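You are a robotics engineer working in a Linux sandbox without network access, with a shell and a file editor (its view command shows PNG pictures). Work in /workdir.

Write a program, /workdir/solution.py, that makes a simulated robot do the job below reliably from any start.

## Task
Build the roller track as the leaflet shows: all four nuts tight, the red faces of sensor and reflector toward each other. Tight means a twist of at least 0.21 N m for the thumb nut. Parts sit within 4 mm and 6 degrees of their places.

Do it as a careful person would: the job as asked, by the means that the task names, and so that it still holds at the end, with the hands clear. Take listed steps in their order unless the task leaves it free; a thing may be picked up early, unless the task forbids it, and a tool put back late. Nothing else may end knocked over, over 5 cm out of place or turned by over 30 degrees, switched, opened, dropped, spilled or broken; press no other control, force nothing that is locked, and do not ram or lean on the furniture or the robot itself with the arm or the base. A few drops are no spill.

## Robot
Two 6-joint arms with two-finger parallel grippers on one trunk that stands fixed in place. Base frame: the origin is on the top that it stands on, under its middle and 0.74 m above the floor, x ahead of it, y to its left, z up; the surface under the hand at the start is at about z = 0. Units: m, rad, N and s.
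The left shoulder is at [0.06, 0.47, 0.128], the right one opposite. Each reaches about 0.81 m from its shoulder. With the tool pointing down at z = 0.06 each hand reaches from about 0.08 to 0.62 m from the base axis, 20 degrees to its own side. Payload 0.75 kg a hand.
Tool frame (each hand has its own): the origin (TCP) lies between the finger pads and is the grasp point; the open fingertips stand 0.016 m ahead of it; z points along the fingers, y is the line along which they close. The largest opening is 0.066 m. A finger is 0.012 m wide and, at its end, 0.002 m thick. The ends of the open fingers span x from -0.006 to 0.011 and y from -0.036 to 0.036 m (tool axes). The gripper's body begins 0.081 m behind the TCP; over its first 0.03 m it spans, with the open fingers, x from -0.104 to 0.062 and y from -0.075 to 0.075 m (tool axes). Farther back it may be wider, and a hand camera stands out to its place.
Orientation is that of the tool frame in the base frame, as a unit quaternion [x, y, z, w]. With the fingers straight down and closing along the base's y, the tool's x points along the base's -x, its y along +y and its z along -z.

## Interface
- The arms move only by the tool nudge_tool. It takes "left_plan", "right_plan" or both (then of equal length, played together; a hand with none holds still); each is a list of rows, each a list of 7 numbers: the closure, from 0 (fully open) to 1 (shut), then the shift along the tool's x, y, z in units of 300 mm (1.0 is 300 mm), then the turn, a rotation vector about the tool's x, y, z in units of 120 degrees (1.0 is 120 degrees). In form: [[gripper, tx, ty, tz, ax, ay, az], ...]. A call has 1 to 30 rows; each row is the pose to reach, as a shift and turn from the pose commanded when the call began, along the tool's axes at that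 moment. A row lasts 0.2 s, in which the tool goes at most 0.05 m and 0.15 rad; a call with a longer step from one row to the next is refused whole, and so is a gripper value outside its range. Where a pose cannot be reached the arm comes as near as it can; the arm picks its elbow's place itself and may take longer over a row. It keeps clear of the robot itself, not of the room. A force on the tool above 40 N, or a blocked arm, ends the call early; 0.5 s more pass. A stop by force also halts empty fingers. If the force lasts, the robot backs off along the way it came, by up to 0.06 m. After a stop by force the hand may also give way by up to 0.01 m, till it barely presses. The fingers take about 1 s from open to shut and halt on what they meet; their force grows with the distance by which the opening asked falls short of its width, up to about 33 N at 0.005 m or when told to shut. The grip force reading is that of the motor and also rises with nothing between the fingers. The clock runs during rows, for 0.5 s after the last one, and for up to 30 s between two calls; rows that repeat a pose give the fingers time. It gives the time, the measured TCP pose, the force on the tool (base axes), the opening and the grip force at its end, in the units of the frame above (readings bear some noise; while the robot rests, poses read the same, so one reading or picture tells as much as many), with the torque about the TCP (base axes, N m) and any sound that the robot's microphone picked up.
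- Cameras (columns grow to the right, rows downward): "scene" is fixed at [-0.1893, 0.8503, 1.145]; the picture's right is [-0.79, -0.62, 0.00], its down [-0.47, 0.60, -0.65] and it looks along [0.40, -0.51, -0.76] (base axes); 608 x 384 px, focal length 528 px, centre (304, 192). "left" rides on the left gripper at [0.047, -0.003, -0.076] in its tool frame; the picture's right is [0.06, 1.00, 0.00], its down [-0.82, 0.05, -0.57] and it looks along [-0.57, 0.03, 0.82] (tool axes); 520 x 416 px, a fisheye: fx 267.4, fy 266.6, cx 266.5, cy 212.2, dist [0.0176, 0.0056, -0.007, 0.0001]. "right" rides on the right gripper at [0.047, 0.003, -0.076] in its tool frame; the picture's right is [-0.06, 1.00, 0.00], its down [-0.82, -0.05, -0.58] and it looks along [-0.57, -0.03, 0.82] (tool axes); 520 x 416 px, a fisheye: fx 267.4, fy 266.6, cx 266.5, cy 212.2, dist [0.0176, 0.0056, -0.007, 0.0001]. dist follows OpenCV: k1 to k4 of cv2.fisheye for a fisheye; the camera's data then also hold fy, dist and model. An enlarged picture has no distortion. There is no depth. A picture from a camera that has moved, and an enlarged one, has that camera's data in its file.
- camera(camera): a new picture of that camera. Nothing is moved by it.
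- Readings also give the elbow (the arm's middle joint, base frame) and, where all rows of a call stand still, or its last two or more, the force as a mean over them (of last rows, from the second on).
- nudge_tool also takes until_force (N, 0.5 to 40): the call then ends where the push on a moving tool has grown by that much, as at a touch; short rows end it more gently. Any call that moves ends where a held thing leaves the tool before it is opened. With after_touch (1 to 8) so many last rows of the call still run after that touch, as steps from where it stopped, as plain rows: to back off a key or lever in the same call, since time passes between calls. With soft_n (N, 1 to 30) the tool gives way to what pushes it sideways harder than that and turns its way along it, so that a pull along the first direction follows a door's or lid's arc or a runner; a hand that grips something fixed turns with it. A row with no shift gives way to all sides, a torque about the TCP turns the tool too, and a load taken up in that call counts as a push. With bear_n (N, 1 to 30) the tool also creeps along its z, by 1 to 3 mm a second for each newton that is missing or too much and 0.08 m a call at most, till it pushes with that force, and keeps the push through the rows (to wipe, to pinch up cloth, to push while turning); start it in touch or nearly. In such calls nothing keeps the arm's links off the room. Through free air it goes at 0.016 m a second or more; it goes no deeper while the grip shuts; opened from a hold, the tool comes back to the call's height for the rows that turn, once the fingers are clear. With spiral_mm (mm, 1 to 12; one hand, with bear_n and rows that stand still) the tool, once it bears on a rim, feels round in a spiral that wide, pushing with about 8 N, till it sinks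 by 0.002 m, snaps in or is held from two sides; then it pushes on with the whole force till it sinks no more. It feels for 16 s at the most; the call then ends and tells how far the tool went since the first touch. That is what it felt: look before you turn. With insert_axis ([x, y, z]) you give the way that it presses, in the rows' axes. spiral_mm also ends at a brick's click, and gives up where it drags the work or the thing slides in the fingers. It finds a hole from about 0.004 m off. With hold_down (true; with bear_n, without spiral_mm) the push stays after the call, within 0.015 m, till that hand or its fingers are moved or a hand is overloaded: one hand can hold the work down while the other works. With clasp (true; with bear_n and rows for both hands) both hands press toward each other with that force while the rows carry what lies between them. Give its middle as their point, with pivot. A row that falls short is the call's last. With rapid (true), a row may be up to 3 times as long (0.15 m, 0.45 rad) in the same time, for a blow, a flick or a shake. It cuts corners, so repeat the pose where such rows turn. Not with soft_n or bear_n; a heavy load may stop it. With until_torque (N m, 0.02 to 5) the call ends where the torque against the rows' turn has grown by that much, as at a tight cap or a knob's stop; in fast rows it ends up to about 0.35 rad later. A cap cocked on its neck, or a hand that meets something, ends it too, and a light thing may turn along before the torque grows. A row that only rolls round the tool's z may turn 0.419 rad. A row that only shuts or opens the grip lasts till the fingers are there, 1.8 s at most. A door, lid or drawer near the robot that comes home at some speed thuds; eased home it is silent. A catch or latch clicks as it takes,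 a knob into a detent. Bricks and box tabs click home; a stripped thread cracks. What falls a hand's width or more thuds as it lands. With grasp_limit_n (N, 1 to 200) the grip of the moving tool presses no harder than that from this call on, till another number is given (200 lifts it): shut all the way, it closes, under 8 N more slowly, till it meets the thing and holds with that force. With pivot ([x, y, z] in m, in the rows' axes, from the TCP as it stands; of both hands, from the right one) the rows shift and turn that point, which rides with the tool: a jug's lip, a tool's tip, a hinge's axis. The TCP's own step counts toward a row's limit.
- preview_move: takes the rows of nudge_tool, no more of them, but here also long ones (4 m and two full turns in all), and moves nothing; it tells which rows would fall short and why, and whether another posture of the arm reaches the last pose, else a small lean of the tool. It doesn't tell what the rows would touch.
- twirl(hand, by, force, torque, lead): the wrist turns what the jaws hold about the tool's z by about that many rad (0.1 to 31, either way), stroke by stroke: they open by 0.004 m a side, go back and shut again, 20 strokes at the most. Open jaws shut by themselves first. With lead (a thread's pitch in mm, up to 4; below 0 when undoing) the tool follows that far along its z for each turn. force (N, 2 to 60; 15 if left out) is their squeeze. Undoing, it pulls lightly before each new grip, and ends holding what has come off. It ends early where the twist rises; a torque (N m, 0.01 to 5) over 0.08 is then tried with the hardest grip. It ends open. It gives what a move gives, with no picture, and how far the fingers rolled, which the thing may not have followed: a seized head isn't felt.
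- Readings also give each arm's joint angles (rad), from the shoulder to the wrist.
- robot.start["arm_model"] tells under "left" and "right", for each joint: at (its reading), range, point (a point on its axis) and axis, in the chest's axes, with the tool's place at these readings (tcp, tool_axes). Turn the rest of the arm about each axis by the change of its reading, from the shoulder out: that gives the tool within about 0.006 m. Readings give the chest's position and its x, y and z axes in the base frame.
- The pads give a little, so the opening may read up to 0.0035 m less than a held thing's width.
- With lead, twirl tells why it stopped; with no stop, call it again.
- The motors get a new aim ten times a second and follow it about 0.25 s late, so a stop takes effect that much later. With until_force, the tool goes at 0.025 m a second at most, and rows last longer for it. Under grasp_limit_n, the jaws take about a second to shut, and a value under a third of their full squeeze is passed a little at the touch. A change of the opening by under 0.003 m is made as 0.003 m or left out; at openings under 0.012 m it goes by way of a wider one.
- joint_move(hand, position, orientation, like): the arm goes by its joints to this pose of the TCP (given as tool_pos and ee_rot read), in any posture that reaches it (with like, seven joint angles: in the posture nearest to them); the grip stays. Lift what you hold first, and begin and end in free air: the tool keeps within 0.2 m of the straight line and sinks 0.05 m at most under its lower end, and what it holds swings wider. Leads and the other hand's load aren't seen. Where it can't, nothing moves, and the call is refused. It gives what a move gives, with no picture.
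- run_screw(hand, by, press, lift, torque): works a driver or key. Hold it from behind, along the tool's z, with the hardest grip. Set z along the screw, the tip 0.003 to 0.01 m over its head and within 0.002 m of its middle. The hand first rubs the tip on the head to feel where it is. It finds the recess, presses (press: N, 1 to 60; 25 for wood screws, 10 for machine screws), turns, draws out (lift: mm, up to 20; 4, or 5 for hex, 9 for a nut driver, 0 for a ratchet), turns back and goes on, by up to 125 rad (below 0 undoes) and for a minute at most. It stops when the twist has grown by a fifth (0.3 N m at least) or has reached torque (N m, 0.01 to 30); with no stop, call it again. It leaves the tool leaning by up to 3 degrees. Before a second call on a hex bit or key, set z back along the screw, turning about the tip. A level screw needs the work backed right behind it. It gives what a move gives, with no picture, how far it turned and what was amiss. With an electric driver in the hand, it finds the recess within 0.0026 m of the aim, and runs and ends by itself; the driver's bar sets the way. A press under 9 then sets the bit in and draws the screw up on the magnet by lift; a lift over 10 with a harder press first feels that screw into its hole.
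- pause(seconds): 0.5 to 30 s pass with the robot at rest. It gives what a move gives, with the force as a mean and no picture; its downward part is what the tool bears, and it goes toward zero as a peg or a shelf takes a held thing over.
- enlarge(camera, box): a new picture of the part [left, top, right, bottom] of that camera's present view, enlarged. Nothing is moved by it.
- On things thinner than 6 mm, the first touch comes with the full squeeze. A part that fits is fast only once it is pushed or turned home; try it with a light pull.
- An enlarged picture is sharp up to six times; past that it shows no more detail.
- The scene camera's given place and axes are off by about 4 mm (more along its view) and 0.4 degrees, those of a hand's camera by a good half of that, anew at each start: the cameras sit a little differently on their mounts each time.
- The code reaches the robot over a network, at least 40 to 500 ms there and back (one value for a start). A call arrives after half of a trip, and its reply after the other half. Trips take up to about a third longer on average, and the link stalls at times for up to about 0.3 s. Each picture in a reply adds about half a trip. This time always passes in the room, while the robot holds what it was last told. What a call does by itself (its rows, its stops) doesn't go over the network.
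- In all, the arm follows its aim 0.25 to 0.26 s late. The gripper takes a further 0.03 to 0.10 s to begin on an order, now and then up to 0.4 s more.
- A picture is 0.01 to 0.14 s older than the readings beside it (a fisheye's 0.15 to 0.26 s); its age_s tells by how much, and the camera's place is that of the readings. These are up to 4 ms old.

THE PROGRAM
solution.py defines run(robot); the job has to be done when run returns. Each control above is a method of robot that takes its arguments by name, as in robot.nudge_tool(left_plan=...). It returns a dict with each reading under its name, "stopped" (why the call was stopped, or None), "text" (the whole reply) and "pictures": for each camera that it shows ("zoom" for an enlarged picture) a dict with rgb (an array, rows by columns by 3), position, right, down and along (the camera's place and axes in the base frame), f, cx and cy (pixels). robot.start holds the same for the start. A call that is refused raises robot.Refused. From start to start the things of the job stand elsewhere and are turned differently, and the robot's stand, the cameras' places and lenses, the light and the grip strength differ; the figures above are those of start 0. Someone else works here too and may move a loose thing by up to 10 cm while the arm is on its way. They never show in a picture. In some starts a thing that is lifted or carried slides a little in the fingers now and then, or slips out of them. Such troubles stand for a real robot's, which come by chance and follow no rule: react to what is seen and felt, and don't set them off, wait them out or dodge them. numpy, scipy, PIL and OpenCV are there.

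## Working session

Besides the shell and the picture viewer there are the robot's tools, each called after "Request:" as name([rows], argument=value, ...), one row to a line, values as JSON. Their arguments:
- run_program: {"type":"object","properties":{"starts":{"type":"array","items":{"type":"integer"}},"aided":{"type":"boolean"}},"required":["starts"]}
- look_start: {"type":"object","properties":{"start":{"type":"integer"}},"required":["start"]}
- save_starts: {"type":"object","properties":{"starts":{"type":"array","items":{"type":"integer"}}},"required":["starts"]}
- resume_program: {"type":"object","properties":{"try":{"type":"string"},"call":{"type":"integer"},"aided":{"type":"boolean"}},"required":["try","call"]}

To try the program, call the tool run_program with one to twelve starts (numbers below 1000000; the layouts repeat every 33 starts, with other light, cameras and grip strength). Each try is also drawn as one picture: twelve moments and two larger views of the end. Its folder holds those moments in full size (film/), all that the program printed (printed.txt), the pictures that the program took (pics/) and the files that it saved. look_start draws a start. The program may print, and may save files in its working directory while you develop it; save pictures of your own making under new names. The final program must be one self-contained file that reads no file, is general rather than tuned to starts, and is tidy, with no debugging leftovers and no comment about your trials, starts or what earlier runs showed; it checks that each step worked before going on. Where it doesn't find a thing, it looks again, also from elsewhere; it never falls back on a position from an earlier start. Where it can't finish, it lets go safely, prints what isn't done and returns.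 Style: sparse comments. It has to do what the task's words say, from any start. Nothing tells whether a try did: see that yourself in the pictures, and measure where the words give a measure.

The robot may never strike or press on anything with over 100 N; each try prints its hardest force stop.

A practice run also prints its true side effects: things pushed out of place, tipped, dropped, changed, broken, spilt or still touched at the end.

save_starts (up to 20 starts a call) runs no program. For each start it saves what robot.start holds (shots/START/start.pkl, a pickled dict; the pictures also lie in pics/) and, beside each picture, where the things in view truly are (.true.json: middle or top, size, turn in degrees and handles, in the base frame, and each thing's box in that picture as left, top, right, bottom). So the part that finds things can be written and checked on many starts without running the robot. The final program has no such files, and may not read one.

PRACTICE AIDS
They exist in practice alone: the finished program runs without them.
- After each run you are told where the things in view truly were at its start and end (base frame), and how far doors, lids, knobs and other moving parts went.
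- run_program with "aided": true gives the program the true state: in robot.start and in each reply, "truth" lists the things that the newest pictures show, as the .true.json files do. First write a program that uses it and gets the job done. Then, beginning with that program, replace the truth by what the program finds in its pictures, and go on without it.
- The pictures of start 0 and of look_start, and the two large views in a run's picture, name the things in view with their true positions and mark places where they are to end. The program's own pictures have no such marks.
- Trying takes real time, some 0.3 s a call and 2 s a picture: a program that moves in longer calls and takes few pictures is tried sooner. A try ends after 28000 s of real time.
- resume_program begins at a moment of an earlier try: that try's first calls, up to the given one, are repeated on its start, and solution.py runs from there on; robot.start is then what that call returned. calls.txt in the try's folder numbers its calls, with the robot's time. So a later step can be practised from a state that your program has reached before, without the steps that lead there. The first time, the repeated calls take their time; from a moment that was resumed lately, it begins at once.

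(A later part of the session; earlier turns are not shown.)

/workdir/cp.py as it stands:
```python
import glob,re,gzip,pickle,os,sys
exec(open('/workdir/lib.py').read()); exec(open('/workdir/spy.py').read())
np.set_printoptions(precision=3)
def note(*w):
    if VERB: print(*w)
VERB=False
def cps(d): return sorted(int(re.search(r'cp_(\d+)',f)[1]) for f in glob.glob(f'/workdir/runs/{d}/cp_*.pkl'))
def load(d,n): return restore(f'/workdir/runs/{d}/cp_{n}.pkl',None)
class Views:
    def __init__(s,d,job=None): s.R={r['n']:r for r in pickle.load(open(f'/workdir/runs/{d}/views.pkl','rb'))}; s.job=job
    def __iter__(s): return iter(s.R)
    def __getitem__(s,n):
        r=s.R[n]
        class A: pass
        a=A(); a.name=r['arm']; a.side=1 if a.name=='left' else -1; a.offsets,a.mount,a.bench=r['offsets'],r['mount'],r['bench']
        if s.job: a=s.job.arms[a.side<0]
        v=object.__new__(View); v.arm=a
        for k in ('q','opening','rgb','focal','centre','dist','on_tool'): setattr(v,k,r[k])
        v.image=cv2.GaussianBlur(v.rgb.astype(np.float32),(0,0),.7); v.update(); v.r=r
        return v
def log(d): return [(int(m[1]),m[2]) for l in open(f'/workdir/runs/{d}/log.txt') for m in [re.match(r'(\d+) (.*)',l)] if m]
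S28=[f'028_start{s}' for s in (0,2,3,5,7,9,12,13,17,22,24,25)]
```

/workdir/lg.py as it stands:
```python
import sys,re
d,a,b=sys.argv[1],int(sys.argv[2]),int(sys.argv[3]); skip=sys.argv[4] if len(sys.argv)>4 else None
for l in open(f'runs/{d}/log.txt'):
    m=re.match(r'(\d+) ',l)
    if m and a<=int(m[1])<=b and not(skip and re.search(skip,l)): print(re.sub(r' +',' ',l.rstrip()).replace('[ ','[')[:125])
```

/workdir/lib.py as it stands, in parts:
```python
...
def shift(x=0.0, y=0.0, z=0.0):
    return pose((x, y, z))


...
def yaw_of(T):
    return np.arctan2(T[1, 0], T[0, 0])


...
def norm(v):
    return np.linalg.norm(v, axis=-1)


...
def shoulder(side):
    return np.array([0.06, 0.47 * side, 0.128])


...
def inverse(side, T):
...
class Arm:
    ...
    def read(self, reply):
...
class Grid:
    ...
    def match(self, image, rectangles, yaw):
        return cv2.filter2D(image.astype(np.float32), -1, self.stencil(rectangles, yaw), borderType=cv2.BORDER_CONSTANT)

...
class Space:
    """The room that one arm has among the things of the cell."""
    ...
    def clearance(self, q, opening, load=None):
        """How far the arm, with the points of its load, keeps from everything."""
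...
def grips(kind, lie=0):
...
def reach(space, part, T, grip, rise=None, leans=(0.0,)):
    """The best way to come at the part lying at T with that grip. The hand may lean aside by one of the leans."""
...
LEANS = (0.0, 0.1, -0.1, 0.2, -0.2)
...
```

Request:
run_program(starts=[95,96,97,99,100,101,102,103,105,108,110,118])

```text
start 95: the program ran to its end; ended at 2818 s after 1265 calls; force stops 0; side effects: none; picture: runs/050_start95/film.png
truly, at the start (base frame, m): slotted rail middle [0.149, 0.106, 0.02], turned 97.0 degrees; guide strip middle [0.374, 0.238, 0.008], turned 2.0 degrees; slotted rail middle [0.351, 0.151, 0.02], turned 9.0 degrees; guide strip middle [0.206, 0.301, 0.008], turned 174.0 degrees; plain roller middle [0.347, -0.623, 0.014], turned -73.0 degrees; plain roller middle [0.481, -0.401, 0.014], turned -6.0 degrees; plain roller middle [0.438, -0.038, 0.026], turned -150.0 degrees; brake roller middle [0.21, -0.303, 0.014], turned 84.0 degrees; plain roller middle [0.326, -0.443, 0.024], turned -86.0 degrees; light sensor middle [0.47, 0.371, 0.038], turned -81.0 degrees; reflector middle [0.396, 0.302, 0.038], turned 136.0 degrees; end stop middle [0.609, 0.28, 0.031], turned -33.0 degrees; thumb nut middle [0.218, -0.052, 0.009], turned 125.0 degrees; thumb nut middle [0.675, -0.415, 0.009], turned -72.0 degrees; thumb nut middle [0.475, -0.249, 0.009], turned 122.0 degrees; thumb nut middle [0.573, -0.416, 0.009], turned 41.0 degrees
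truly, at the end (base frame, m): slotted rail middle [0.438, -0.052, 0.032], turned 90.0 degrees; guide strip middle [0.439, -0.052, 0.06], turned 90.0 degrees; slotted rail middle [0.262, -0.053, 0.032], turned 90.0 degrees; guide strip middle [0.262, -0.053, 0.06], turned -90.0 degrees; plain roller middle [0.349, -0.148, 0.042], turned -90.0 degrees; plain roller middle [0.349, -0.053, 0.042], turned -90.0 degrees; plain roller middle [0.35, 0.044, 0.042], turned -90.0 degrees; brake roller middle [0.35, -0.1, 0.042], turned 90.0 degrees; plain roller middle [0.349, -0.004, 0.042], turned -90.0 degrees; light sensor middle [0.438, -0.23, 0.05], turned -90.0 degrees; reflector middle [0.262, -0.231, 0.05], turned -89.0 degrees; end stop middle [0.35, -0.259, 0.043], turned -90.0 degrees; thumb nut middle [0.438, 0.073, 0.077], turned 100.0 degrees; thumb nut middle [0.262, -0.177, 0.077], turned -19.0 degrees; thumb nut middle [0.262, 0.073, 0.077], turned 46.0 degrees; thumb nut middle [0.438, -0.177, 0.077], turned -52.0 degrees
[] 0
calls 1265 pics 208 t 2818.1 real 2854 cpu 215

start 96: the program ran to its end; ended at 2510 s after 1237 calls; force stops 0; side effects: none; picture: runs/050_start96/film.png
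truly, at the start (base frame, m): slotted rail middle [0.231, 0.068, 0.02], turned -88.0 degrees; guide strip middle [0.547, 0.413, 0.008], turned 89.0 degrees; slotted rail middle [0.366, 0.246, 0.02], turned 0.0 degrees; guide strip middle [0.376, 0.344, 0.008], turned 3.0 degrees; plain roller middle [0.486, -0.435, 0.014], turned -2.0 degrees; plain roller middle [0.341, -0.457, 0.024], turned -95.0 degrees; plain roller middle [0.357, -0.266, 0.024], turned -95.0 degrees; brake roller middle [0.353, -0.314, 0.024], turned -95.0 degrees; plain roller middle [0.361, -0.129, 0.026], turned -62.0 degrees; light sensor middle [0.314, 0.195, 0.038], turned 13.0 degrees; reflector middle [0.431, 0.168, 0.038], turned 63.0 degrees; end stop middle [0.376, 0.407, 0.031], turned -72.0 degrees; thumb nut middle [0.57, -0.383, 0.009], turned -80.0 degrees; thumb nut middle [0.295, -0.539, 0.009], turned -156.0 degrees; thumb nut middle [0.476, -0.586, 0.009], turned -94.0 degrees; thumb nut middle [0.57, -0.305, 0.009], turned 115.0 degrees
truly, at the end (base frame, m): slotted rail middle [0.438, -0.002, 0.032], turned -90.0 degrees; guide strip middle [0.262, -0.003, 0.06], turned 90.0 degrees; slotted rail middle [0.262, -0.003, 0.032], turned 90.0 degrees; guide strip middle [0.438, -0.003, 0.06], turned 90.0 degrees; plain roller middle [0.349, 0.046, 0.042], turned -90.0 degrees; plain roller middle [0.349, -0.002, 0.042], turned -90.0 degrees; plain roller middle [0.35, -0.098, 0.042], turned 90.0 degrees; brake roller middle [0.349, -0.05, 0.042], turned -90.0 degrees; plain roller middle [0.349, 0.093, 0.042], turned 90.0 degrees; light sensor middle [0.438, -0.18, 0.05], turned -90.0 degrees; reflector middle [0.262, -0.18, 0.05], turned -90.0 degrees; end stop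 middle [0.35, -0.209, 0.043], turned -90.0 degrees; thumb nut middle [0.438, -0.127, 0.077], turned -54.0 degrees; thumb nut middle [0.438, 0.123, 0.077], turned 132.0 degrees; thumb nut middle [0.262, 0.122, 0.077], turned 166.0 degrees; thumb nut middle [0.262, -0.128, 0.077], turned 72.0 degrees
[] 2
calls 1237 pics 246 t 2509.8 real 2751 cpu 261

start 97: the program ran to its end; ended at 2477 s after 1144 calls; force stops 0; side effects: none; picture: runs/050_start97/film.png
truly, at the start (base frame, m): slotted rail middle [0.38, 0.245, 0.02], turned 0.0 degrees; guide strip middle [0.362, 0.368, 0.008], turned 0.0 degrees; slotted rail middle [0.527, 0.306, 0.02], turned 176.0 degrees; guide strip middle [0.38, 0.401, 0.008], turned 0.0 degrees; plain roller middle [0.322, -0.546, 0.014], turned 132.0 degrees; plain roller middle [0.532, -0.473, 0.014], turned 3.0 degrees; plain roller middle [0.379, -0.105, 0.026], turned 154.0 degrees; brake roller middle [0.333, -0.28, 0.024], turned -90.0 degrees; plain roller middle [0.333, -0.328, 0.024], turned -90.0 degrees; light sensor middle [0.401, 0.495, 0.038], turned -120.0 degrees; reflector middle [0.488, 0.517, 0.038], turned -46.0 degrees; end stop middle [0.224, 0.442, 0.031], turned -88.0 degrees; thumb nut middle [0.485, -0.126, 0.009], turned 87.0 degrees; thumb nut middle [0.476, -0.42, 0.009], turned 162.0 degrees; thumb nut middle [0.549, -0.319, 0.009], turned 92.0 degrees; thumb nut middle [0.404, -0.501, 0.009], turned 90.0 degrees
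truly, at the end (base frame, m): slotted rail middle [0.438, 0.047, 0.032], turned -90.0 degrees; guide strip middle [0.438, 0.047, 0.06], turned 90.0 degrees; slotted rail middle [0.262, 0.047, 0.032], turned 90.0 degrees; guide strip middle [0.262, 0.047, 0.06], turned -90.0 degrees; plain roller middle [0.349, -0.049, 0.042], turned -90.0 degrees; plain roller middle [0.349, 0.048, 0.042], turned -90.0 degrees; plain roller middle [0.35, 0.143, 0.042], turned 90.0 degrees; brake roller middle [0.351, 0.0, 0.042], turned -90.0 degrees; plain roller middle [0.349, 0.095, 0.042], turned -90.0 degrees; light sensor middle [0.438, -0.131, 0.05], turned -90.0 degrees; reflector middle [0.262, -0.131, 0.05], turned -89.0 degrees; end stop middle [0.35, -0.159, 0.043], turned -90.0 degrees; thumb nut middle [0.262, -0.077, 0.077], turned -12.0 degrees; thumb nut middle [0.438, 0.173, 0.077], turned 92.0 degrees; thumb nut middle [0.262, 0.173, 0.077], turned 44.0 degrees; thumb nut middle [0.438, -0.077, 0.077], turned 132.0 degrees
[] 1
calls 1144 pics 222 t 2476.7 real 2779 cpu 265

start 99: the program ran to its end; ended at 2619 s after 1207 calls; force stops 0; side effects: none; picture: runs/050_start99/film.png
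truly, at the start (base frame, m): slotted rail middle [0.329, 0.251, 0.02], turned 0.0 degrees; guide strip middle [0.36, 0.35, 0.008], turned 2.0 degrees; slotted rail middle [0.344, 0.287, 0.02], turned 1.0 degrees; guide strip middle [0.323, 0.411, 0.008], turned 6.0 degrees; plain roller middle [0.26, -0.35, 0.024], turned -96.0 degrees; plain roller middle [0.377, -0.509, 0.014], turned 81.0 degrees; plain roller middle [0.105, 0.031, 0.014], turned 171.0 degrees; brake roller middle [0.271, -0.254, 0.024], turned -96.0 degrees; plain roller middle [0.266, -0.302, 0.024], turned -96.0 degrees; light sensor middle [0.492, 0.506, 0.038], turned 142.0 degrees; reflector middle [0.491, 0.145, 0.038], turned 67.0 degrees; end stop middle [0.316, 0.468, 0.031], turned 98.0 degrees; thumb nut middle [0.441, -0.339, 0.009], turned -122.0 degrees; thumb nut middle [0.437, -0.201, 0.009], turned 154.0 degrees; thumb nut middle [0.481, -0.417, 0.009], turned 19.0 degrees; thumb nut middle [0.562, -0.423, 0.009], turned -162.0 degrees
truly, at the end (base frame, m): slotted rail middle [0.438, 0.047, 0.032], turned 90.0 degrees; guide strip middle [0.438, 0.047, 0.06], turned 90.0 degrees; slotted rail middle [0.262, 0.047, 0.032], turned -90.0 degrees; guide strip middle [0.262, 0.048, 0.06], turned -90.0 degrees; plain roller middle [0.35, 0.095, 0.042], turned 90.0 degrees; plain roller middle [0.35, -0.048, 0.042], turned 90.0 degrees; plain roller middle [0.35, 0.144, 0.042], turned 90.0 degrees; brake roller middle [0.348, -0.001, 0.042], turned -90.0 degrees; plain roller middle [0.351, 0.048, 0.042], turned 90.0 degrees; light sensor middle [0.438, -0.13, 0.05], turned -90.0 degrees; reflector middle [0.262, -0.13, 0.05], turned -90.0 degrees; end stop middle [0.35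, -0.159, 0.043], turned 90.0 degrees; thumb nut middle [0.262, -0.077, 0.077], turned -76.0 degrees; thumb nut middle [0.438, 0.173, 0.077], turned 102.0 degrees; thumb nut middle [0.262, 0.173, 0.077], turned -80.0 degrees; thumb nut middle [0.438, -0.077, 0.077], turned -110.0 degrees
[] 1
calls 1207 pics 224 t 2619.2 real 2826 cpu 264

start 100: the program ran to its end; ended at 2648 s after 1305 calls; force stops 0; side effects: none; picture: runs/050_start100/film.png
truly, at the start (base frame, m): slotted rail middle [0.271, 0.139, 0.02], turned -2.0 degrees; guide strip middle [0.351, 0.253, 0.008], turned -2.0 degrees; slotted rail middle [0.363, 0.202, 0.02], turned 5.0 degrees; guide strip middle [0.331, 0.301, 0.008], turned 1.0 degrees; plain roller middle [0.296, -0.468, 0.024], turned -78.0 degrees; plain roller middle [0.271, -0.642, 0.014], turned 111.0 degrees; plain roller middle [0.266, -0.327, 0.024], turned -78.0 degrees; brake roller middle [0.276, -0.374, 0.024], turned -78.0 degrees; plain roller middle [0.35, -0.14, 0.026], turned -12.0 degrees; light sensor middle [0.505, 0.376, 0.038], turned 34.0 degrees; reflector middle [0.554, 0.199, 0.038], turned 177.0 degrees; end stop middle [0.316, 0.366, 0.031], turned -89.0 degrees; thumb nut middle [0.451, -0.597, 0.009], turned -157.0 degrees; thumb nut middle [0.441, -0.299, 0.009], turned -15.0 degrees; thumb nut middle [0.544, -0.455, 0.009], turned -90.0 degrees; thumb nut middle [0.491, -0.399, 0.009], turned -32.0 degrees
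truly, at the end (base frame, m): slotted rail middle [0.262, -0.053, 0.032], turned -90.0 degrees; guide strip middle [0.438, -0.053, 0.06], turned -90.0 degrees; slotted rail middle [0.438, -0.052, 0.032], turned 90.0 degrees; guide strip middle [0.262, -0.052, 0.06], turned 90.0 degrees; plain roller middle [0.351, -0.004, 0.042], turned -90.0 degrees; plain roller middle [0.351, -0.052, 0.042], turned -90.0 degrees; plain roller middle [0.35, -0.148, 0.042], turned -90.0 degrees; brake roller middle [0.348, -0.1, 0.042], turned -90.0 degrees; plain roller middle [0.35, 0.043, 0.042], turned 90.0 degrees; light sensor middle [0.438, -0.23, 0.05], turned -90.0 degrees; reflector middle [0.262, -0.23, 0.05], turned -90.0 degrees; end stop middle [0.35, -0.259, 0.043], turned -90.0 degrees; thumb nut middle [0.438, 0.073, 0.077], turned -138.0 degrees; thumb nut middle [0.262, -0.177, 0.077], turned -108.0 degrees; thumb nut middle [0.262, 0.073, 0.077], turned 12.0 degrees; thumb nut middle [0.438, -0.177, 0.077], turned -102.0 degrees
[] 1
calls 1305 pics 239 t 2648.4 real 2847 cpu 225

start 101: the program ran to its end; ended at 2691 s after 1148 calls; force stops 0; side effects: none; picture: runs/050_start101/film.png
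truly, at the start (base frame, m): slotted rail middle [0.387, 0.307, 0.02], turned 1.0 degrees; guide strip middle [0.359, 0.39, 0.008], turned 1.0 degrees; slotted rail middle [0.418, 0.348, 0.02], turned 0.0 degrees; guide strip middle [0.347, 0.446, 0.008], turned -5.0 degrees; plain roller middle [0.371, 0.037, 0.026], turned -48.0 degrees; plain roller middle [0.297, -0.394, 0.024], turned -98.0 degrees; plain roller middle [0.237, -0.119, 0.025], turned -69.0 degrees; brake roller middle [0.316, -0.251, 0.024], turned -98.0 degrees; plain roller middle [0.31, -0.298, 0.024], turned -98.0 degrees; light sensor middle [0.324, 0.509, 0.038], turned 146.0 degrees; reflector middle [0.62, 0.411, 0.038], turned 106.0 degrees; end stop middle [0.376, 0.562, 0.031], turned 92.0 degrees; thumb nut middle [0.526, -0.409, 0.009], turned -160.0 degrees; thumb nut middle [0.609, -0.251, 0.009], turned -8.0 degrees; thumb nut middle [0.475, -0.22, 0.009], turned -11.0 degrees; thumb nut middle [0.552, -0.311, 0.009], turned 107.0 degrees
truly, at the end (base frame, m): slotted rail middle [0.438, 0.097, 0.032], turned -90.0 degrees; guide strip middle [0.438, 0.097, 0.06], turned 90.0 degrees; slotted rail middle [0.262, 0.097, 0.032], turned -90.0 degrees; guide strip middle [0.262, 0.097, 0.06], turned 90.0 degrees; plain roller middle [0.352, 0.145, 0.042], turned -90.0 degrees; plain roller middle [0.35, 0.001, 0.042], turned -90.0 degrees; plain roller middle [0.351, 0.193, 0.042], turned -90.0 degrees; brake roller middle [0.349, 0.049, 0.042], turned 90.0 degrees; plain roller middle [0.35, 0.097, 0.042], turned 90.0 degrees; light sensor middle [0.438, -0.08, 0.05], turned -90.0 degrees; reflector middle [0.262, -0.08, 0.05], turned -90.0 degrees; end stop middle [0.35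, -0.109, 0.043], turned 90.0 degrees; thumb nut middle [0.262, 0.223, 0.077], turned 161.0 degrees; thumb nut middle [0.262, -0.027, 0.077], turned -45.0 degrees; thumb nut middle [0.438, 0.222, 0.077], turned -72.0 degrees; thumb nut middle [0.438, -0.028, 0.077], turned 134.0 degrees
[] 2
calls 1148 pics 230 t 2691.0 real 2830 cpu 261

start 102: the program ran to its end; ended at 2439 s after 1203 calls; force stops 0; side effects: none; picture: runs/050_start102/film.png
truly, at the start (base frame, m): slotted rail middle [0.22, -0.011, 0.02], turned 94.0 degrees; guide strip middle [0.38, 0.249, 0.008], turned 0.0 degrees; slotted rail middle [0.38, 0.197, 0.02], turned 0.0 degrees; guide strip middle [0.38, 0.301, 0.008], turned 0.0 degrees; plain roller middle [0.351, -0.343, 0.02], turned -52.0 degrees; plain roller middle [0.299, -0.593, 0.017], turned -32.0 degrees; plain roller middle [0.339, -0.156, 0.026], turned -39.0 degrees; brake roller middle [0.542, -0.522, 0.014], turned -172.0 degrees; plain roller middle [0.333, -0.428, 0.024], turned -90.0 degrees; light sensor middle [0.471, 0.16, 0.038], turned -18.0 degrees; reflector middle [0.37, 0.339, 0.038], turned 178.0 degrees; end stop middle [0.559, 0.429, 0.031], turned 61.0 degrees; thumb nut middle [0.477, -0.027, 0.009], turned 25.0 degrees; thumb nut middle [0.478, -0.19, 0.009], turned 53.0 degrees; thumb nut middle [0.537, -0.334, 0.009], turned -66.0 degrees; roller cradle middle [0.333, -0.428, 0.014], turned -90.0 degrees
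truly, at the end (base frame, m): slotted rail middle [0.438, -0.052, 0.032], turned 90.0 degrees; guide strip middle [0.262, -0.053, 0.06], turned 90.0 degrees; slotted rail middle [0.262, -0.053, 0.032], turned 90.0 degrees; guide strip middle [0.438, -0.053, 0.06], turned 90.0 degrees; plain roller middle [0.35, -0.052, 0.042], turned -90.0 degrees; plain roller middle [0.349, -0.004, 0.042], turned -90.0 degrees; plain roller middle [0.349, 0.043, 0.042], turned -90.0 degrees; brake roller middle [0.349, -0.1, 0.042], turned 90.0 degrees; plain roller middle [0.35, -0.148, 0.042], turned -90.0 degrees; light sensor middle [0.438, -0.23, 0.05], turned -90.0 degrees; reflector middle [0.262, -0.23, 0.05], turned -90.0 degrees; end stop middle [0.35, -0.259, 0.043], turned -90.0 degrees; thumb nut middle [0.438, 0.073, 0.077], turned -78.0 degrees; thumb nut middle [0.438, -0.178, 0.077], turned 147.0 degrees; thumb nut middle [0.262, -0.178, 0.077], turned -47.0 degrees; thumb nut middle [0.262, 0.072, 0.077], turned -134.0 degrees
[] 0
calls 1203 pics 205 t 2439.0 real 2669 cpu 234

start 103: the program ran to its end; ended at 2536 s after 1200 calls; force stops 0; side effects: none; picture: runs/050_start103/film.png
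truly, at the start (base frame, m): slotted rail middle [0.255, 0.174, 0.02], turned -4.0 degrees; guide strip middle [0.209, 0.274, 0.008], turned -8.0 degrees; slotted rail middle [0.505, 0.455, 0.02], turned 3.0 degrees; guide strip middle [0.519, 0.311, 0.008], turned -11.0 degrees; plain roller middle [0.339, -0.054, 0.026], turned -114.0 degrees; plain roller middle [0.298, -0.46, 0.024], turned -90.0 degrees; plain roller middle [0.199, 0.007, 0.026], turned -9.0 degrees; brake roller middle [0.299, -0.316, 0.024], turned -90.0 degrees; plain roller middle [0.58, -0.518, 0.014], turned -21.0 degrees; light sensor middle [0.282, 0.373, 0.038], turned 9.0 degrees; reflector middle [0.489, 0.23, 0.038], turned 153.0 degrees; end stop middle [0.53, 0.395, 0.031], turned 71.0 degrees; thumb nut middle [0.528, -0.319, 0.009], turned -94.0 degrees; thumb nut middle [0.397, -0.577, 0.009], turned 142.0 degrees; thumb nut middle [0.315, -0.58, 0.009], turned 27.0 degrees; thumb nut middle [0.48, -0.406, 0.009], turned 53.0 degrees
truly, at the end (base frame, m): slotted rail middle [0.388, -0.003, 0.032], turned -90.0 degrees; guide strip middle [0.212, -0.003, 0.06], turned 90.0 degrees; slotted rail middle [0.212, -0.003, 0.032], turned 90.0 degrees; guide strip middle [0.388, -0.002, 0.06], turned -90.0 degrees; plain roller middle [0.301, 0.094, 0.042], turned 90.0 degrees; plain roller middle [0.299, -0.002, 0.042], turned -90.0 degrees; plain roller middle [0.3, 0.045, 0.042], turned -90.0 degrees; brake roller middle [0.3, -0.05, 0.042], turned 90.0 degrees; plain roller middle [0.299, -0.099, 0.042], turned -90.0 degrees; light sensor middle [0.388, -0.181, 0.05], turned -90.0 degrees; reflector middle [0.212, -0.18, 0.05], turned -89.0 degrees; end stop middle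 [0.3, -0.209, 0.043], turned -90.0 degrees; thumb nut middle [0.212, -0.127, 0.077], turned 133.0 degrees; thumb nut middle [0.388, -0.127, 0.077], turned 135.0 degrees; thumb nut middle [0.212, 0.123, 0.077], turned -147.0 degrees; thumb nut middle [0.388, 0.123, 0.077], turned 41.0 degrees
[] 3
calls 1200 pics 246 t 2535.6 real 2690 cpu 251

start 105: the program ran to its end; ended at 2475 s after 1139 calls; force stops 0; side effects: none; picture: runs/050_start105/film.png
truly, at the start (base frame, m): slotted rail middle [0.354, 0.154, 0.02], turned 0.0 degrees; guide strip middle [0.402, 0.242, 0.008], turned 1.0 degrees; slotted rail middle [0.444, 0.203, 0.02], turned -179.0 degrees; guide strip middle [0.372, 0.287, 0.008], turned -1.0 degrees; plain roller middle [0.3, -0.452, 0.024], turned -93.0 degrees; plain roller middle [0.232, -0.615, 0.014], turned 82.0 degrees; plain roller middle [0.595, -0.376, 0.014], turned -87.0 degrees; brake roller middle [0.305, -0.356, 0.024], turned -93.0 degrees; plain roller middle [0.302, -0.404, 0.024], turned -93.0 degrees; light sensor middle [0.497, 0.369, 0.038], turned -102.0 degrees; reflector middle [0.403, 0.379, 0.038], turned -139.0 degrees; end stop middle [0.316, 0.357, 0.031], turned 71.0 degrees; thumb nut middle [0.607, -0.469, 0.009], turned -127.0 degrees; thumb nut middle [0.477, -0.222, 0.009], turned -97.0 degrees; thumb nut middle [0.529, -0.507, 0.009], turned 78.0 degrees; thumb nut middle [0.507, -0.441, 0.009], turned -5.0 degrees
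truly, at the end (base frame, m): slotted rail middle [0.262, -0.053, 0.032], turned -90.0 degrees; guide strip middle [0.438, -0.053, 0.06], turned 90.0 degrees; slotted rail middle [0.438, -0.052, 0.032], turned -90.0 degrees; guide strip middle [0.262, -0.052, 0.06], turned -90.0 degrees; plain roller middle [0.349, -0.004, 0.042], turned -90.0 degrees; plain roller middle [0.349, 0.044, 0.042], turned 90.0 degrees; plain roller middle [0.349, -0.149, 0.042], turned -90.0 degrees; brake roller middle [0.351, -0.101, 0.042], turned 90.0 degrees; plain roller middle [0.349, -0.053, 0.042], turned -90.0 degrees; light sensor middle [0.438, -0.23, 0.05], turned -90.0 degrees; reflector middle [0.262, -0.23, 0.05], turned -89.0 degrees; end stop middle [0.35, -0.26, 0.043], turned -90.0 degrees; thumb nut middle [0.262, 0.073, 0.077], turned -44.0 degrees; thumb nut middle [0.262, -0.177, 0.077], turned 130.0 degrees; thumb nut middle [0.438, 0.073, 0.077], turned 45.0 degrees; thumb nut middle [0.438, -0.177, 0.077], turned 14.0 degrees
[] 1
calls 1139 pics 211 t 2474.9 real 2763 cpu 268

start 108: the program ran to its end; ended at 2379 s after 1144 calls; force stops 0; side effects: none; picture: runs/050_start108/film.png
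truly, at the start (base frame, m): slotted rail middle [0.124, -0.219, 0.02], turned 52.0 degrees; guide strip middle [0.326, 0.045, 0.008], turned 3.0 degrees; slotted rail middle [0.412, -0.005, 0.02], turned -2.0 degrees; guide strip middle [0.382, 0.097, 0.008], turned 0.0 degrees; plain roller middle [0.333, -0.676, 0.024], turned -90.0 degrees; plain roller middle [0.333, -0.724, 0.024], turned -90.0 degrees; plain roller middle [0.333, -0.532, 0.024], turned -90.0 degrees; brake roller middle [0.333, -0.58, 0.024], turned -90.0 degrees; plain roller middle [0.373, -0.418, 0.026], turned 146.0 degrees; light sensor middle [0.379, 0.152, 0.038], turned 14.0 degrees; reflector middle [0.698, 0.057, 0.038], turned 49.0 degrees; end stop middle [0.128, 0.159, 0.031], turned -122.0 degrees; thumb nut middle [0.207, -0.398, 0.009], turned -106.0 degrees; thumb nut middle [0.418, -0.809, 0.009], turned 62.0 degrees; thumb nut middle [0.557, -0.705, 0.009], turned -124.0 degrees; thumb nut middle [0.492, -0.604, 0.009], turned -99.0 degrees
truly, at the end (base frame, m): slotted rail middle [0.438, -0.252, 0.032], turned -90.0 degrees; guide strip middle [0.438, -0.252, 0.06], turned -90.0 degrees; slotted rail middle [0.262, -0.252, 0.032], turned 90.0 degrees; guide strip middle [0.262, -0.252, 0.06], turned -90.0 degrees; plain roller middle [0.349, -0.252, 0.042], turned -90.0 degrees; plain roller middle [0.349, -0.205, 0.042], turned -90.0 degrees; plain roller middle [0.348, -0.156, 0.042], turned -90.0 degrees; brake roller middle [0.349, -0.3, 0.042], turned -90.0 degrees; plain roller middle [0.35, -0.348, 0.042], turned 90.0 degrees; light sensor middle [0.439, -0.43, 0.05], turned -90.0 degrees; reflector middle [0.262, -0.431, 0.05], turned -90.0 degrees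; end stop middle [0.351, -0.459, 0.043], turned -90.0 degrees; thumb nut middle [0.262, -0.127, 0.077], turned -77.0 degrees; thumb nut middle [0.438, -0.377, 0.077], turned 127.0 degrees; thumb nut middle [0.262, -0.377, 0.077], turned 131.0 degrees; thumb nut middle [0.438, -0.127, 0.077], turned -135.0 degrees
[] 3
calls 1144 pics 207 t 2379.4 real 2783 cpu 320

start 110: the program ran to its end; ended at 2441 s after 1191 calls; force stops 0; side effects: none; picture: runs/050_start110/film.png
truly, at the start (base frame, m): slotted rail middle [0.337, 0.134, 0.02], turned -12.0 degrees; guide strip middle [0.373, 0.261, 0.008], turned 3.0 degrees; slotted rail middle [0.381, 0.2, 0.02], turned -1.0 degrees; guide strip middle [0.264, 0.342, 0.008], turned -1.0 degrees; plain roller middle [0.206, -0.622, 0.014], turned -101.0 degrees; plain roller middle [0.287, -0.528, 0.024], turned -91.0 degrees; plain roller middle [0.29, -0.336, 0.024], turned -91.0 degrees; brake roller middle [0.289, -0.384, 0.024], turned -91.0 degrees; plain roller middle [0.334, -0.191, 0.026], turned 60.0 degrees; light sensor middle [0.433, 0.411, 0.038], turned 169.0 degrees; reflector middle [0.513, 0.123, 0.038], turned 160.0 degrees; end stop middle [0.573, 0.362, 0.031], turned -31.0 degrees; thumb nut middle [0.602, -0.433, 0.009], turned 159.0 degrees; thumb nut middle [0.498, -0.471, 0.009], turned -179.0 degrees; thumb nut middle [0.454, -0.622, 0.009], turned -146.0 degrees; thumb nut middle [0.562, -0.542, 0.009], turned 6.0 degrees
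truly, at the end (base frame, m): slotted rail middle [0.262, -0.053, 0.032], turned -90.0 degrees; guide strip middle [0.438, -0.053, 0.06], turned 90.0 degrees; slotted rail middle [0.438, -0.053, 0.032], turned 90.0 degrees; guide strip middle [0.262, -0.052, 0.06], turned 90.0 degrees; plain roller middle [0.349, -0.148, 0.042], turned 90.0 degrees; plain roller middle [0.35, -0.004, 0.042], turned -90.0 degrees; plain roller middle [0.349, -0.052, 0.042], turned -90.0 degrees; brake roller middle [0.348, -0.101, 0.042], turned -90.0 degrees; plain roller middle [0.349, 0.043, 0.042], turned 90.0 degrees; light sensor middle [0.438, -0.23, 0.05], turned -90.0 degrees; reflector middle [0.262, -0.23, 0.05], turned -89.0 degrees; end stop middle [0.35, -0.259, 0.043], turned -90.0 degrees; thumb nut middle [0.262, -0.178, 0.077], turned 73.0 degrees; thumb nut middle [0.438, 0.073, 0.077], turned 162.0 degrees; thumb nut middle [0.438, -0.177, 0.077], turned -165.0 degrees; thumb nut middle [0.262, 0.073, 0.077], turned 134.0 degrees
[] 0
calls 1191 pics 212 t 2441.1 real 2561 cpu 224

start 118: the program ran to its end; ended at 2755 s after 1278 calls; force stops 0; side effects: none; picture: runs/050_start118/film.png
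truly, at the start (base frame, m): slotted rail middle [0.352, 0.135, 0.02], turned 1.0 degrees; guide strip middle [0.418, 0.388, 0.008], turned 1.0 degrees; slotted rail middle [0.162, 0.245, 0.02], turned -27.0 degrees; guide strip middle [0.585, 0.314, 0.008], turned 170.0 degrees; plain roller middle [0.294, -0.461, 0.024], turned -92.0 degrees; plain roller middle [0.292, -0.509, 0.024], turned -92.0 degrees; plain roller middle [0.342, -0.184, 0.026], turned -126.0 degrees; brake roller middle [0.345, -0.616, 0.014], turned -122.0 degrees; plain roller middle [0.296, -0.413, 0.024], turned -92.0 degrees; light sensor middle [0.42, 0.202, 0.038], turned 81.0 degrees; reflector middle [0.641, 0.192, 0.038], turned 41.0 degrees; end stop middle [0.372, 0.295, 0.031], turned -112.0 degrees; thumb nut middle [0.439, -0.42, 0.009], turned 149.0 degrees; thumb nut middle [0.492, -0.617, 0.009], turned 137.0 degrees; thumb nut middle [0.66, -0.378, 0.009], turned -31.0 degrees; roller cradle middle [0.296, -0.413, 0.014], turned -92.0 degrees
truly, at the end (base frame, m): slotted rail middle [0.438, -0.052, 0.032], turned 90.0 degrees; guide strip middle [0.262, -0.053, 0.06], turned -90.0 degrees; slotted rail middle [0.262, -0.052, 0.032], turned -90.0 degrees; guide strip middle [0.438, -0.052, 0.06], turned 90.0 degrees; plain roller middle [0.349, -0.052, 0.042], turned -90.0 degrees; plain roller middle [0.35, -0.004, 0.042], turned -90.0 degrees; plain roller middle [0.349, 0.044, 0.042], turned -90.0 degrees; brake roller middle [0.35, -0.1, 0.042], turned 90.0 degrees; plain roller middle [0.35, -0.148, 0.042], turned 90.0 degrees; light sensor middle [0.438, -0.23, 0.05], turned -90.0 degrees; reflector middle [0.262, -0.231, 0.05], turned -90.0 degrees;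 end stop middle [0.35, -0.26, 0.043], turned 90.0 degrees; thumb nut middle [0.438, 0.073, 0.077], turned 159.0 degrees; thumb nut middle [0.438, -0.177, 0.077], turned 168.0 degrees; thumb nut middle [0.262, -0.177, 0.077], turned -46.0 degrees; thumb nut middle [0.262, 0.073, 0.077], turned -16.0 degrees
[] 0
calls 1278 pics 227 t 2754.8 real 2865 cpu 251
```

```bash
cd /workdir; grep "FAILED\|Traceback\| ! " runs/050_start*/log.txt | grep -v "until_torque\|torque\|touch" | cut -c1-170; cat > t202.py <<'E'
import glob,pickle,re,sys,collections
for d in sorted(glob.glob(f'runs/{sys.argv[1]}_start*')):
    c=collections.Counter()
    for n,name,kw,r in pickle.load(open(d+'/calls.pkl','rb')):
        for m in re.findall(r'(?i)(sound[^\n]*|heard[^\n]*)',r.get('text','')): c[m[:70]]+=1
    print(d,dict(c))
E
timeout 300 python t202.py 050; ls runs/050_start95; cat runs/050_start95/calls.txt | sed -n '500,503p' | cut -c1-250
```

```text
runs/050_start100/log.txt:883 FAILED a pose is out of the right arm's reach 
runs/050_start101/log.txt:243 FAILED the roller is not where it should be 
runs/050_start101/log.txt:601 FAILED a pose is out of the right arm's reach 
runs/050_start103/log.txt:125 ! nudge_tool stopped in row 5 (left hand): the held thing left the tool; the commanded pose is now the measured one
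runs/050_start103/log.txt:126 FAILED the rail has slipped 
runs/050_start103/log.txt:274 ! nudge_tool stopped in row 5 (right hand): the held thing left the tool; the commanded pose is now the measured one
runs/050_start103/log.txt:274 FAILED the right arm was stopped: stopped in row 5 (right hand): the held thing left the tool; the commanded pose is now the measured one 
runs/050_start103/log.txt:355 FAILED a brake roller was not in sight 
runs/050_start105/log.txt:155 FAILED the roller is not where it should be 
runs/050_start108/log.txt:59 FAILED the roller is not where it should be 
runs/050_start108/log.txt:1080 FAILED the reflector can't be got at 
runs/050_start108/log.txt:1085 FAILED the reflector can't be got at 
runs/050_start110/log.txt:1070 ! nudge_tool stopped in row 2 (right hand): it sank and bears again, or is held from two sides; the commanded pose is now the measured one
runs/050_start96/log.txt:1068 ! nudge_tool stopped in row 4 (right hand): the held thing left the tool; the commanded pose is now the measured one
runs/050_start96/log.txt:1068 FAILED the right arm was stopped: stopped in row 4 (right hand): the held thing left the tool; the commanded pose is now the measured one 
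runs/050_start96/log.txt:1089 ! nudge_tool stopped in row 4 (right hand): the held thing left the tool; the commanded pose is now the measured one
runs/050_start96/log.txt:1089 FAILED the right arm was stopped: stopped in row 4 (right hand): the held thing left the tool; the commanded pose is now the measured one 
runs/050_start97/log.txt:547 FAILED the nut is not where it should be 
runs/050_start99/log.txt:315 FAILED the strip is not where it should be 
runs/050_start99/log.txt:1086 ! nudge_tool stopped in row 2 (right hand): it sank and bears again, or is held from two sides; the commanded pose is now the measured one
runs/050_start100 {}
runs/050_start101 {}
runs/050_start102 {}
runs/050_start103 {}
runs/050_start105 {}
runs/050_start108 {}
runs/050_start110 {}
runs/050_start118 {}
runs/050_start95 {}
runs/050_start96 {}
runs/050_start97 {}
runs/050_start99 {}
calls.pkl
calls.txt
cp_1047.pkl
cp_1061.pkl
cp_1079.pkl
cp_1093.pkl
cp_110.pkl
cp_1107.pkl
cp_1126.pkl
cp_1152.pkl
cp_1171.pkl
cp_1208.pkl
cp_1227.pkl
cp_1257.pkl
cp_1259.pkl
cp_159.pkl
cp_186.pkl
cp_214.pkl
cp_242.pkl
cp_270.pkl
cp_298.pkl
cp_319.pkl
cp_351.pkl
cp_384.pkl
cp_421.pkl
cp_59.pkl
cp_627.pkl
cp_655.pkl
cp_784.pkl
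cp_79.pkl
cp_802.pkl
cp_843.pkl
cp_919.pkl
cp_946.pkl
film
film.png
log.txt
pics
printed.txt
solution.py
views.pkl
500 1020.4 s nudge_tool
501 1021.6 s nudge_tool
502 1022.9 s nudge_tool
503 1024.2 s nudge_tool
```

View /workdir/runs/050_start103/film.png

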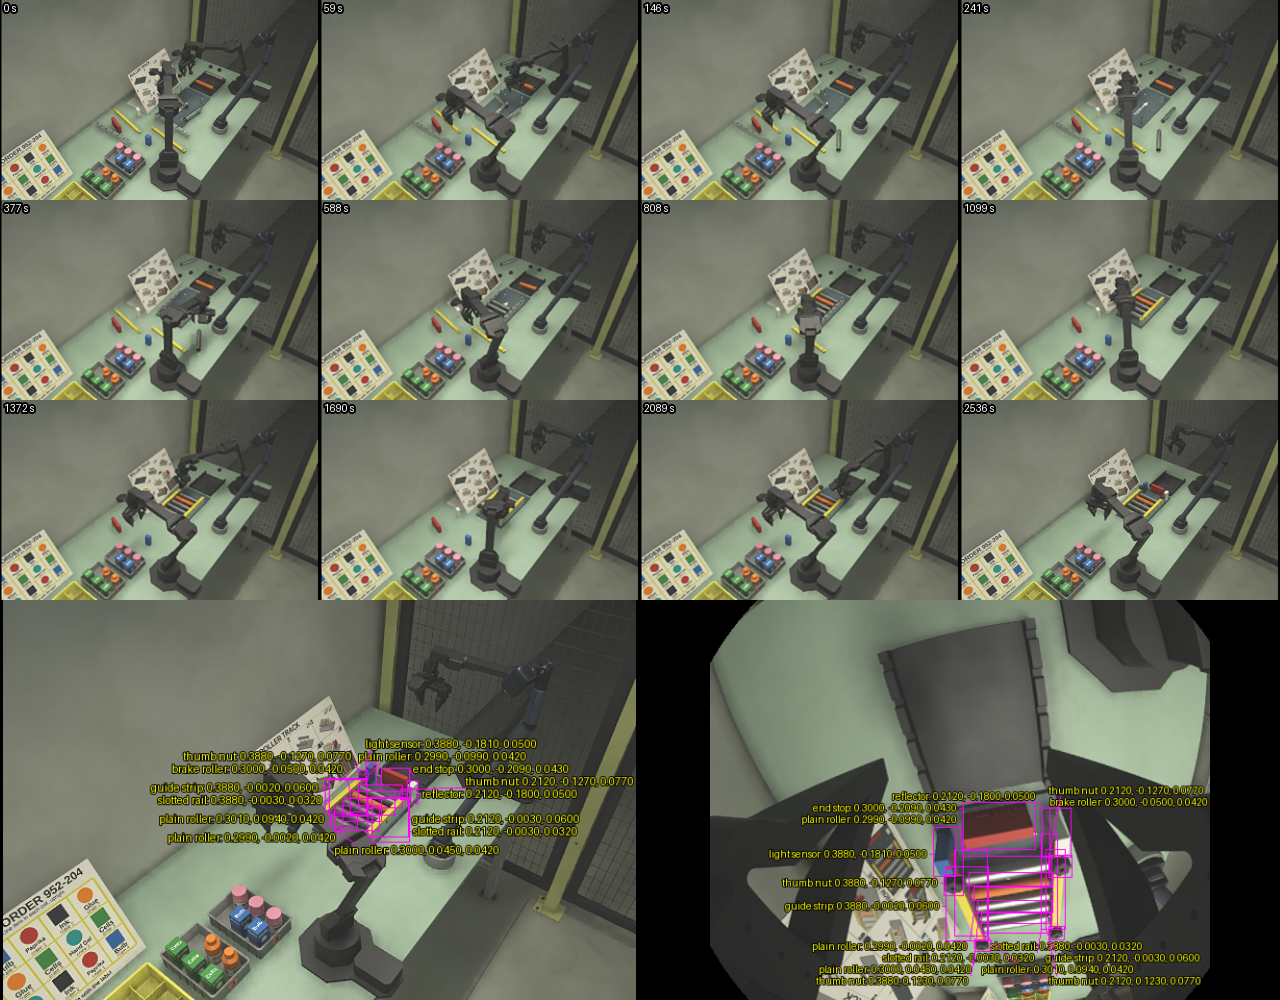

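```bash
cd /workdir && python lg.py 050_start108 1070 1144 | cut -c1-180; python lg.py 050_start103 270 360 | cut -c1-180 | grep -vE "plate|joint|in hand|level|above"
```

```text
1070 above [-0.1 0.2 2.8 -0.1 0.1 2.9]
1072 in hand sensor 95 0.58 [0.3 2.6 0.2 26. -1.4 -0.9]
1072 plate 14 0.23 [-0. 0.5 -0.2]
1072 level 0.007 [0. 1.3 0.3 0. 1.2 0.5] [0.6 0. 3.1]
1074 in hand sensor 95 0.52 [0. 2.8 0.1 31.5 2.1 -0.5]
1074 plate 13 0.16 [-0.1 0.5 -0.2]
1074 level 0.08 [0.8 0.3 0.3 0.8 0.2 0.3] [2.3 1.6 11.2]
1078 confirm sensor 82 0.84 0.84 False [0.8 0.1 0.1 0.2 -0.2 -0.3]
1080 refine sensor 111 0.84 0.84 [0.9 1.7 1.8 0.1 0.4 20. ]
1080 face sensor 0 0.75
1080 FAILED the reflector can't be got at
1085 candidates reflector 0:0.65(0.702,0.059,0.037) 2:0.63(0.384,-0.180,0.029) 2:0.63(0.384,-0.180,0.029) 2:0.61(0.457,-0.177
1085 face reflector 0 1.08
1085 found reflector 0 [0.702 0.059 0.037] 0.65 [-0. -0.]
1085 FAILED the reflector can't be got at
1089 candidates reflector 0:0.75(0.701,0.060,0.038) 1:0.43(0.670,0.539,0.011) 2:0.38(0.458,-0.186,0.029) 1:0.36(0.460,-0.204,
1089 face reflector 0 1.28
1089 found reflector 0 [0.701 0.06 0.038] 0.75 [0. -0.]
1089 == left reflector -> [0.177 0.007] 12.2 tilt 62
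1091 refine reflector 40 0.8 0.8 [0.3 0.2 0.9 -0.2 -0. 35.3]
1093 refine reflector 102 0.63 0.63 [-0.3 0.3 -0.2 -0.1 -0.5 -2.3]
1096 grip [-0.3 -1.3 0.4 4.5 -0.5 -0. ] [0.6 -1. 0.5 1.8 3.5 0.8] 0.0339
1099 in hand reflector 104 0.66 SLID [-3.7 5.2 -1.1 85.6 81.3 31.4]
1101 in hand reflector 102 0.78 SLID [0.4 -4.9 2. -97.8 3.8 -16.7]
1103 in hand reflector 102 0.77 [-0.4 -0.3 0.2 -6.6 1.8 1.1]
1107 == right reflector -> reflector 0.0 tilt 0
1111 refine reflector 79 0.98 0.98 [-2.1 -0.7 0.6 0.1 0.1 -6. ]
1113 refine reflector 87 0.86 0.86 [-0.4 -0. 1.5 -0.4 0.3 7.4]
1116 grip [-0.4 -0.5 0.4 4.7 4.2 -4.3] [-0.8 -0.7 0.9 4.8 3.3 -4.3] 0.021
1119 in hand reflector 64 0.78 [-0.5 -0.1 0.7 2.7 1.3 -1.1]
1122 in hand reflector 64 0.9 [-0.6 -0.5 1. 1.4 0.8 -2.2]
1122 plate 8 0.71 [-0.4 0. -0.1]
1126 above [0.2 -0.1 2.9 0.2 -0.2 3. ]
1128 in hand reflector 64 0.87 [-0.7 -0.6 0.9 1.9 0.6 -1.1]
1128 plate 8 0.74 [-0.3 0. -0.1]
1128 level 0.007 [-1.2 0.3 -0.2 -1.2 0.2 -0. ] [1.2 0.6 5.2]
1130 in hand reflector 64 0.82 [-0.5 -0.3 0.9 0.6 1.1 -1.9]
1130 plate 8 0.69 [0. 0. -0.1]
1130 level 0.08 [-1.1 0.3 2.1 -1.1 0.3 2.3] [-2.7 0. 14.7]
1134 confirm reflector 87 0.85 0.88 False [-0.5 0. 0.1 -1.1 -0.1 2.3]
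1136 refine reflector 95 0.93 0.93 [0.1 -1.4 1. 0. 0.2 -8.9]
1136 face reflector 0 0.25
1138 confirm end stop 134 0.68 0.68 False [-0.5 0.1 0.4 -0.1 0.2 4.3]
1140 confirm sensor 87 0.64 0.62 False [-0.9 -1.7 -0. 0. 0.2 -3.2]
1142 refine sensor 111 0.84 0.84 [-0.1 0.4 0.7 -0.1 -0.3 -5. ]
1142 face sensor 0 0.75
272 grip [0.1 1.7 -0.9 -0.5 -2.4 0.4] [0.8 1.3 0.1 -3.8 1.4 -0.6] 0.027
274 ! nudge_tool stopped in row 5 (right hand): the held thing left the tool; the commanded pose is now the measured one
274 FAILED the right arm was stopped: stopped in row 5 (right hand): the held thing left the tool; the commanded pose is now 
279 candidates brake roller 0:0.90(0.262,-0.307,0.031)
283 candidates brake roller 0:0.37(0.261,-0.302,0.030) 0:0.14(0.181,-0.291,0.029) 0:0.13(0.169,-0.258,0.026) 0:0.13(0.275,-0.
287 candidates brake roller 0:0.88(0.262,-0.307,0.032)
294 candidates brake roller raised
312 candidates brake roller 0:0.85(0.262,-0.307,0.032)
327 candidates brake roller 0:0.82(0.262,-0.307,0.032)
327 candidates brake roller 0:0.82(0.262,-0.307,0.032)
333 candidates brake roller raised
349 candidates brake roller 0:0.68(0.261,-0.306,0.033)
355 candidates brake roller 0:0.73(0.262,-0.307,0.034)
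355 found brake roller 0 [0.262 -0.307 0.034] 0.73 [0.18 -0.01]
355 FAILED a brake roller was not in sight
355 == right brake roller -> roller 4 0.4 tilt 0
358 refine brake roller 96 0.86 0.86 [0.7 -0.2 -1.6 -0. 3.9 1. ]
```

```bash
cd /workdir && cat > t203.py <<'E'
exec(open('cp.py').read())
import collections
for d,n in [('050_start108',c) for c in cps('050_start108') if 1075<c<1090]+[(d[5:],None) for d in glob.glob('runs/0[34]*_start*') if int(d.split('start')[1])%33==9 and int(d[5:8])>=39]:
    if n is None:
        n=[m for m,t in log(d) if re.match(r'== \w+ reflector',t)][:1]
        print([(m,t) for m,t in log(d) if 'reflector' in t and ('==' in t or 'FAILED' in t)])
        if not n: continue
        n=max(c for c in cps(d) if c<=n[0])
    job=load(d,n); part=next(p for p in job.cell.parts if p.kind=='reflector'); arm=job.arms[0]
    print(d,n,part.middle,round(np.degrees(yaw_of(part.T))),norm(part.middle-shoulder(1)),arm.offsets)
    sp=Space(job.cell,arm,without=part)
    for g in grips('reflector'):
        T=part.T@g.T; q=inverse(1,T); q1=inverse(1,shift(z=part.size[2]-g.height+.012)@T)
        if q is not None and q[2]-arm.offsets[2]>.72 and abs(g.T[2,1])<.01:
            q=q-arm.offsets
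            w=reach(sp,part,part.T,g,leans=LEANS)
            print('  ',round(g.cost,1),g.height,round(np.degrees(np.arccos(-g.T[2,2]))),round(g.width,3),q,None if q1 is None else round(q1[2]-arm.offsets[2],3),round(sp.clearance(q,g.width+.012),4),w and round(w.cost,1))
E
timeout 500 python t203.py
```

```text
050_start108 1080 [0.703 0.058 0.038] 46 0.7691071427880934 [-0.031 -0.007  0.005  0.069 -0.007  0.012]
   6.8 0.04 62 0.034 [ 0.537  1.064  0.774  0.716  0.337 -0.895] 0.736 0.0253 None
   7.5 0.052 62 0.034 [ 0.537  1.046  0.769  0.67   0.354 -0.847] 0.736 0.0344 None
   8.2 0.062 62 0.034 [ 0.537  1.032  0.762  0.633  0.37  -0.807] 0.736 0.0344 None
050_start108 1085 [0.702 0.059 0.037] 42 0.7676843625965744 [-0.031 -0.007  0.005  0.069 -0.007  0.012]
   6.8 0.04 62 0.034 [ 0.515  1.079  0.744  0.818  0.414 -1.03 ] 0.703 0.0252 None
   7.5 0.052 62 0.034 [ 0.515  1.061  0.738  0.778  0.429 -0.985] 0.703 0.0343 None
   8.2 0.062 62 0.034 [ 0.515  1.048  0.731  0.744  0.443 -0.948] 0.703 0.0343 None
[(1174, '== left reflector -> [0.177 0.007] 14.4 tilt 62'), (1193, '== right reflector -> reflector 0.0 tilt 0')]
039_start42 1174 [0.702 0.059 0.038] 47 0.767062156080437 [-0.03  -0.007  0.004  0.069 -0.003  0.013]
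   6.8 0.04 62 0.034 [ 0.541  1.048  0.808  0.706  0.305 -0.878] 0.771 0.0253 5.1
   7.5 0.052 62 0.034 [ 0.541  1.03   0.803  0.657  0.322 -0.826] 0.771 0.0332 5.1
   8.2 0.062 62 0.034 [ 0.541  1.016  0.797  0.617  0.338 -0.784] 0.771 0.0332 5.0
[(1282, '== left reflector -> [0.177 0.007] 12.4 tilt 62'), (1301, '== right reflector -> reflector 0.0 tilt 0')]
047_start75 1282 [0.702 0.058 0.038] 53 0.7679906773148697 [-0.031 -0.008  0.007  0.07  -0.007  0.008]
   6.8 0.04 62 0.034 [ 0.576  1.036  0.83   0.373  0.224 -0.491] 0.794 0.0253 3.2
   7.5 0.052 62 0.034 [ 0.576  1.018  0.824  0.331  0.245 -0.448] 0.794 0.0347 3.1
   8.2 0.062 62 0.034 [ 0.576  1.003  0.818  0.301  0.264 -0.417] 0.794 0.0347 3.0
```

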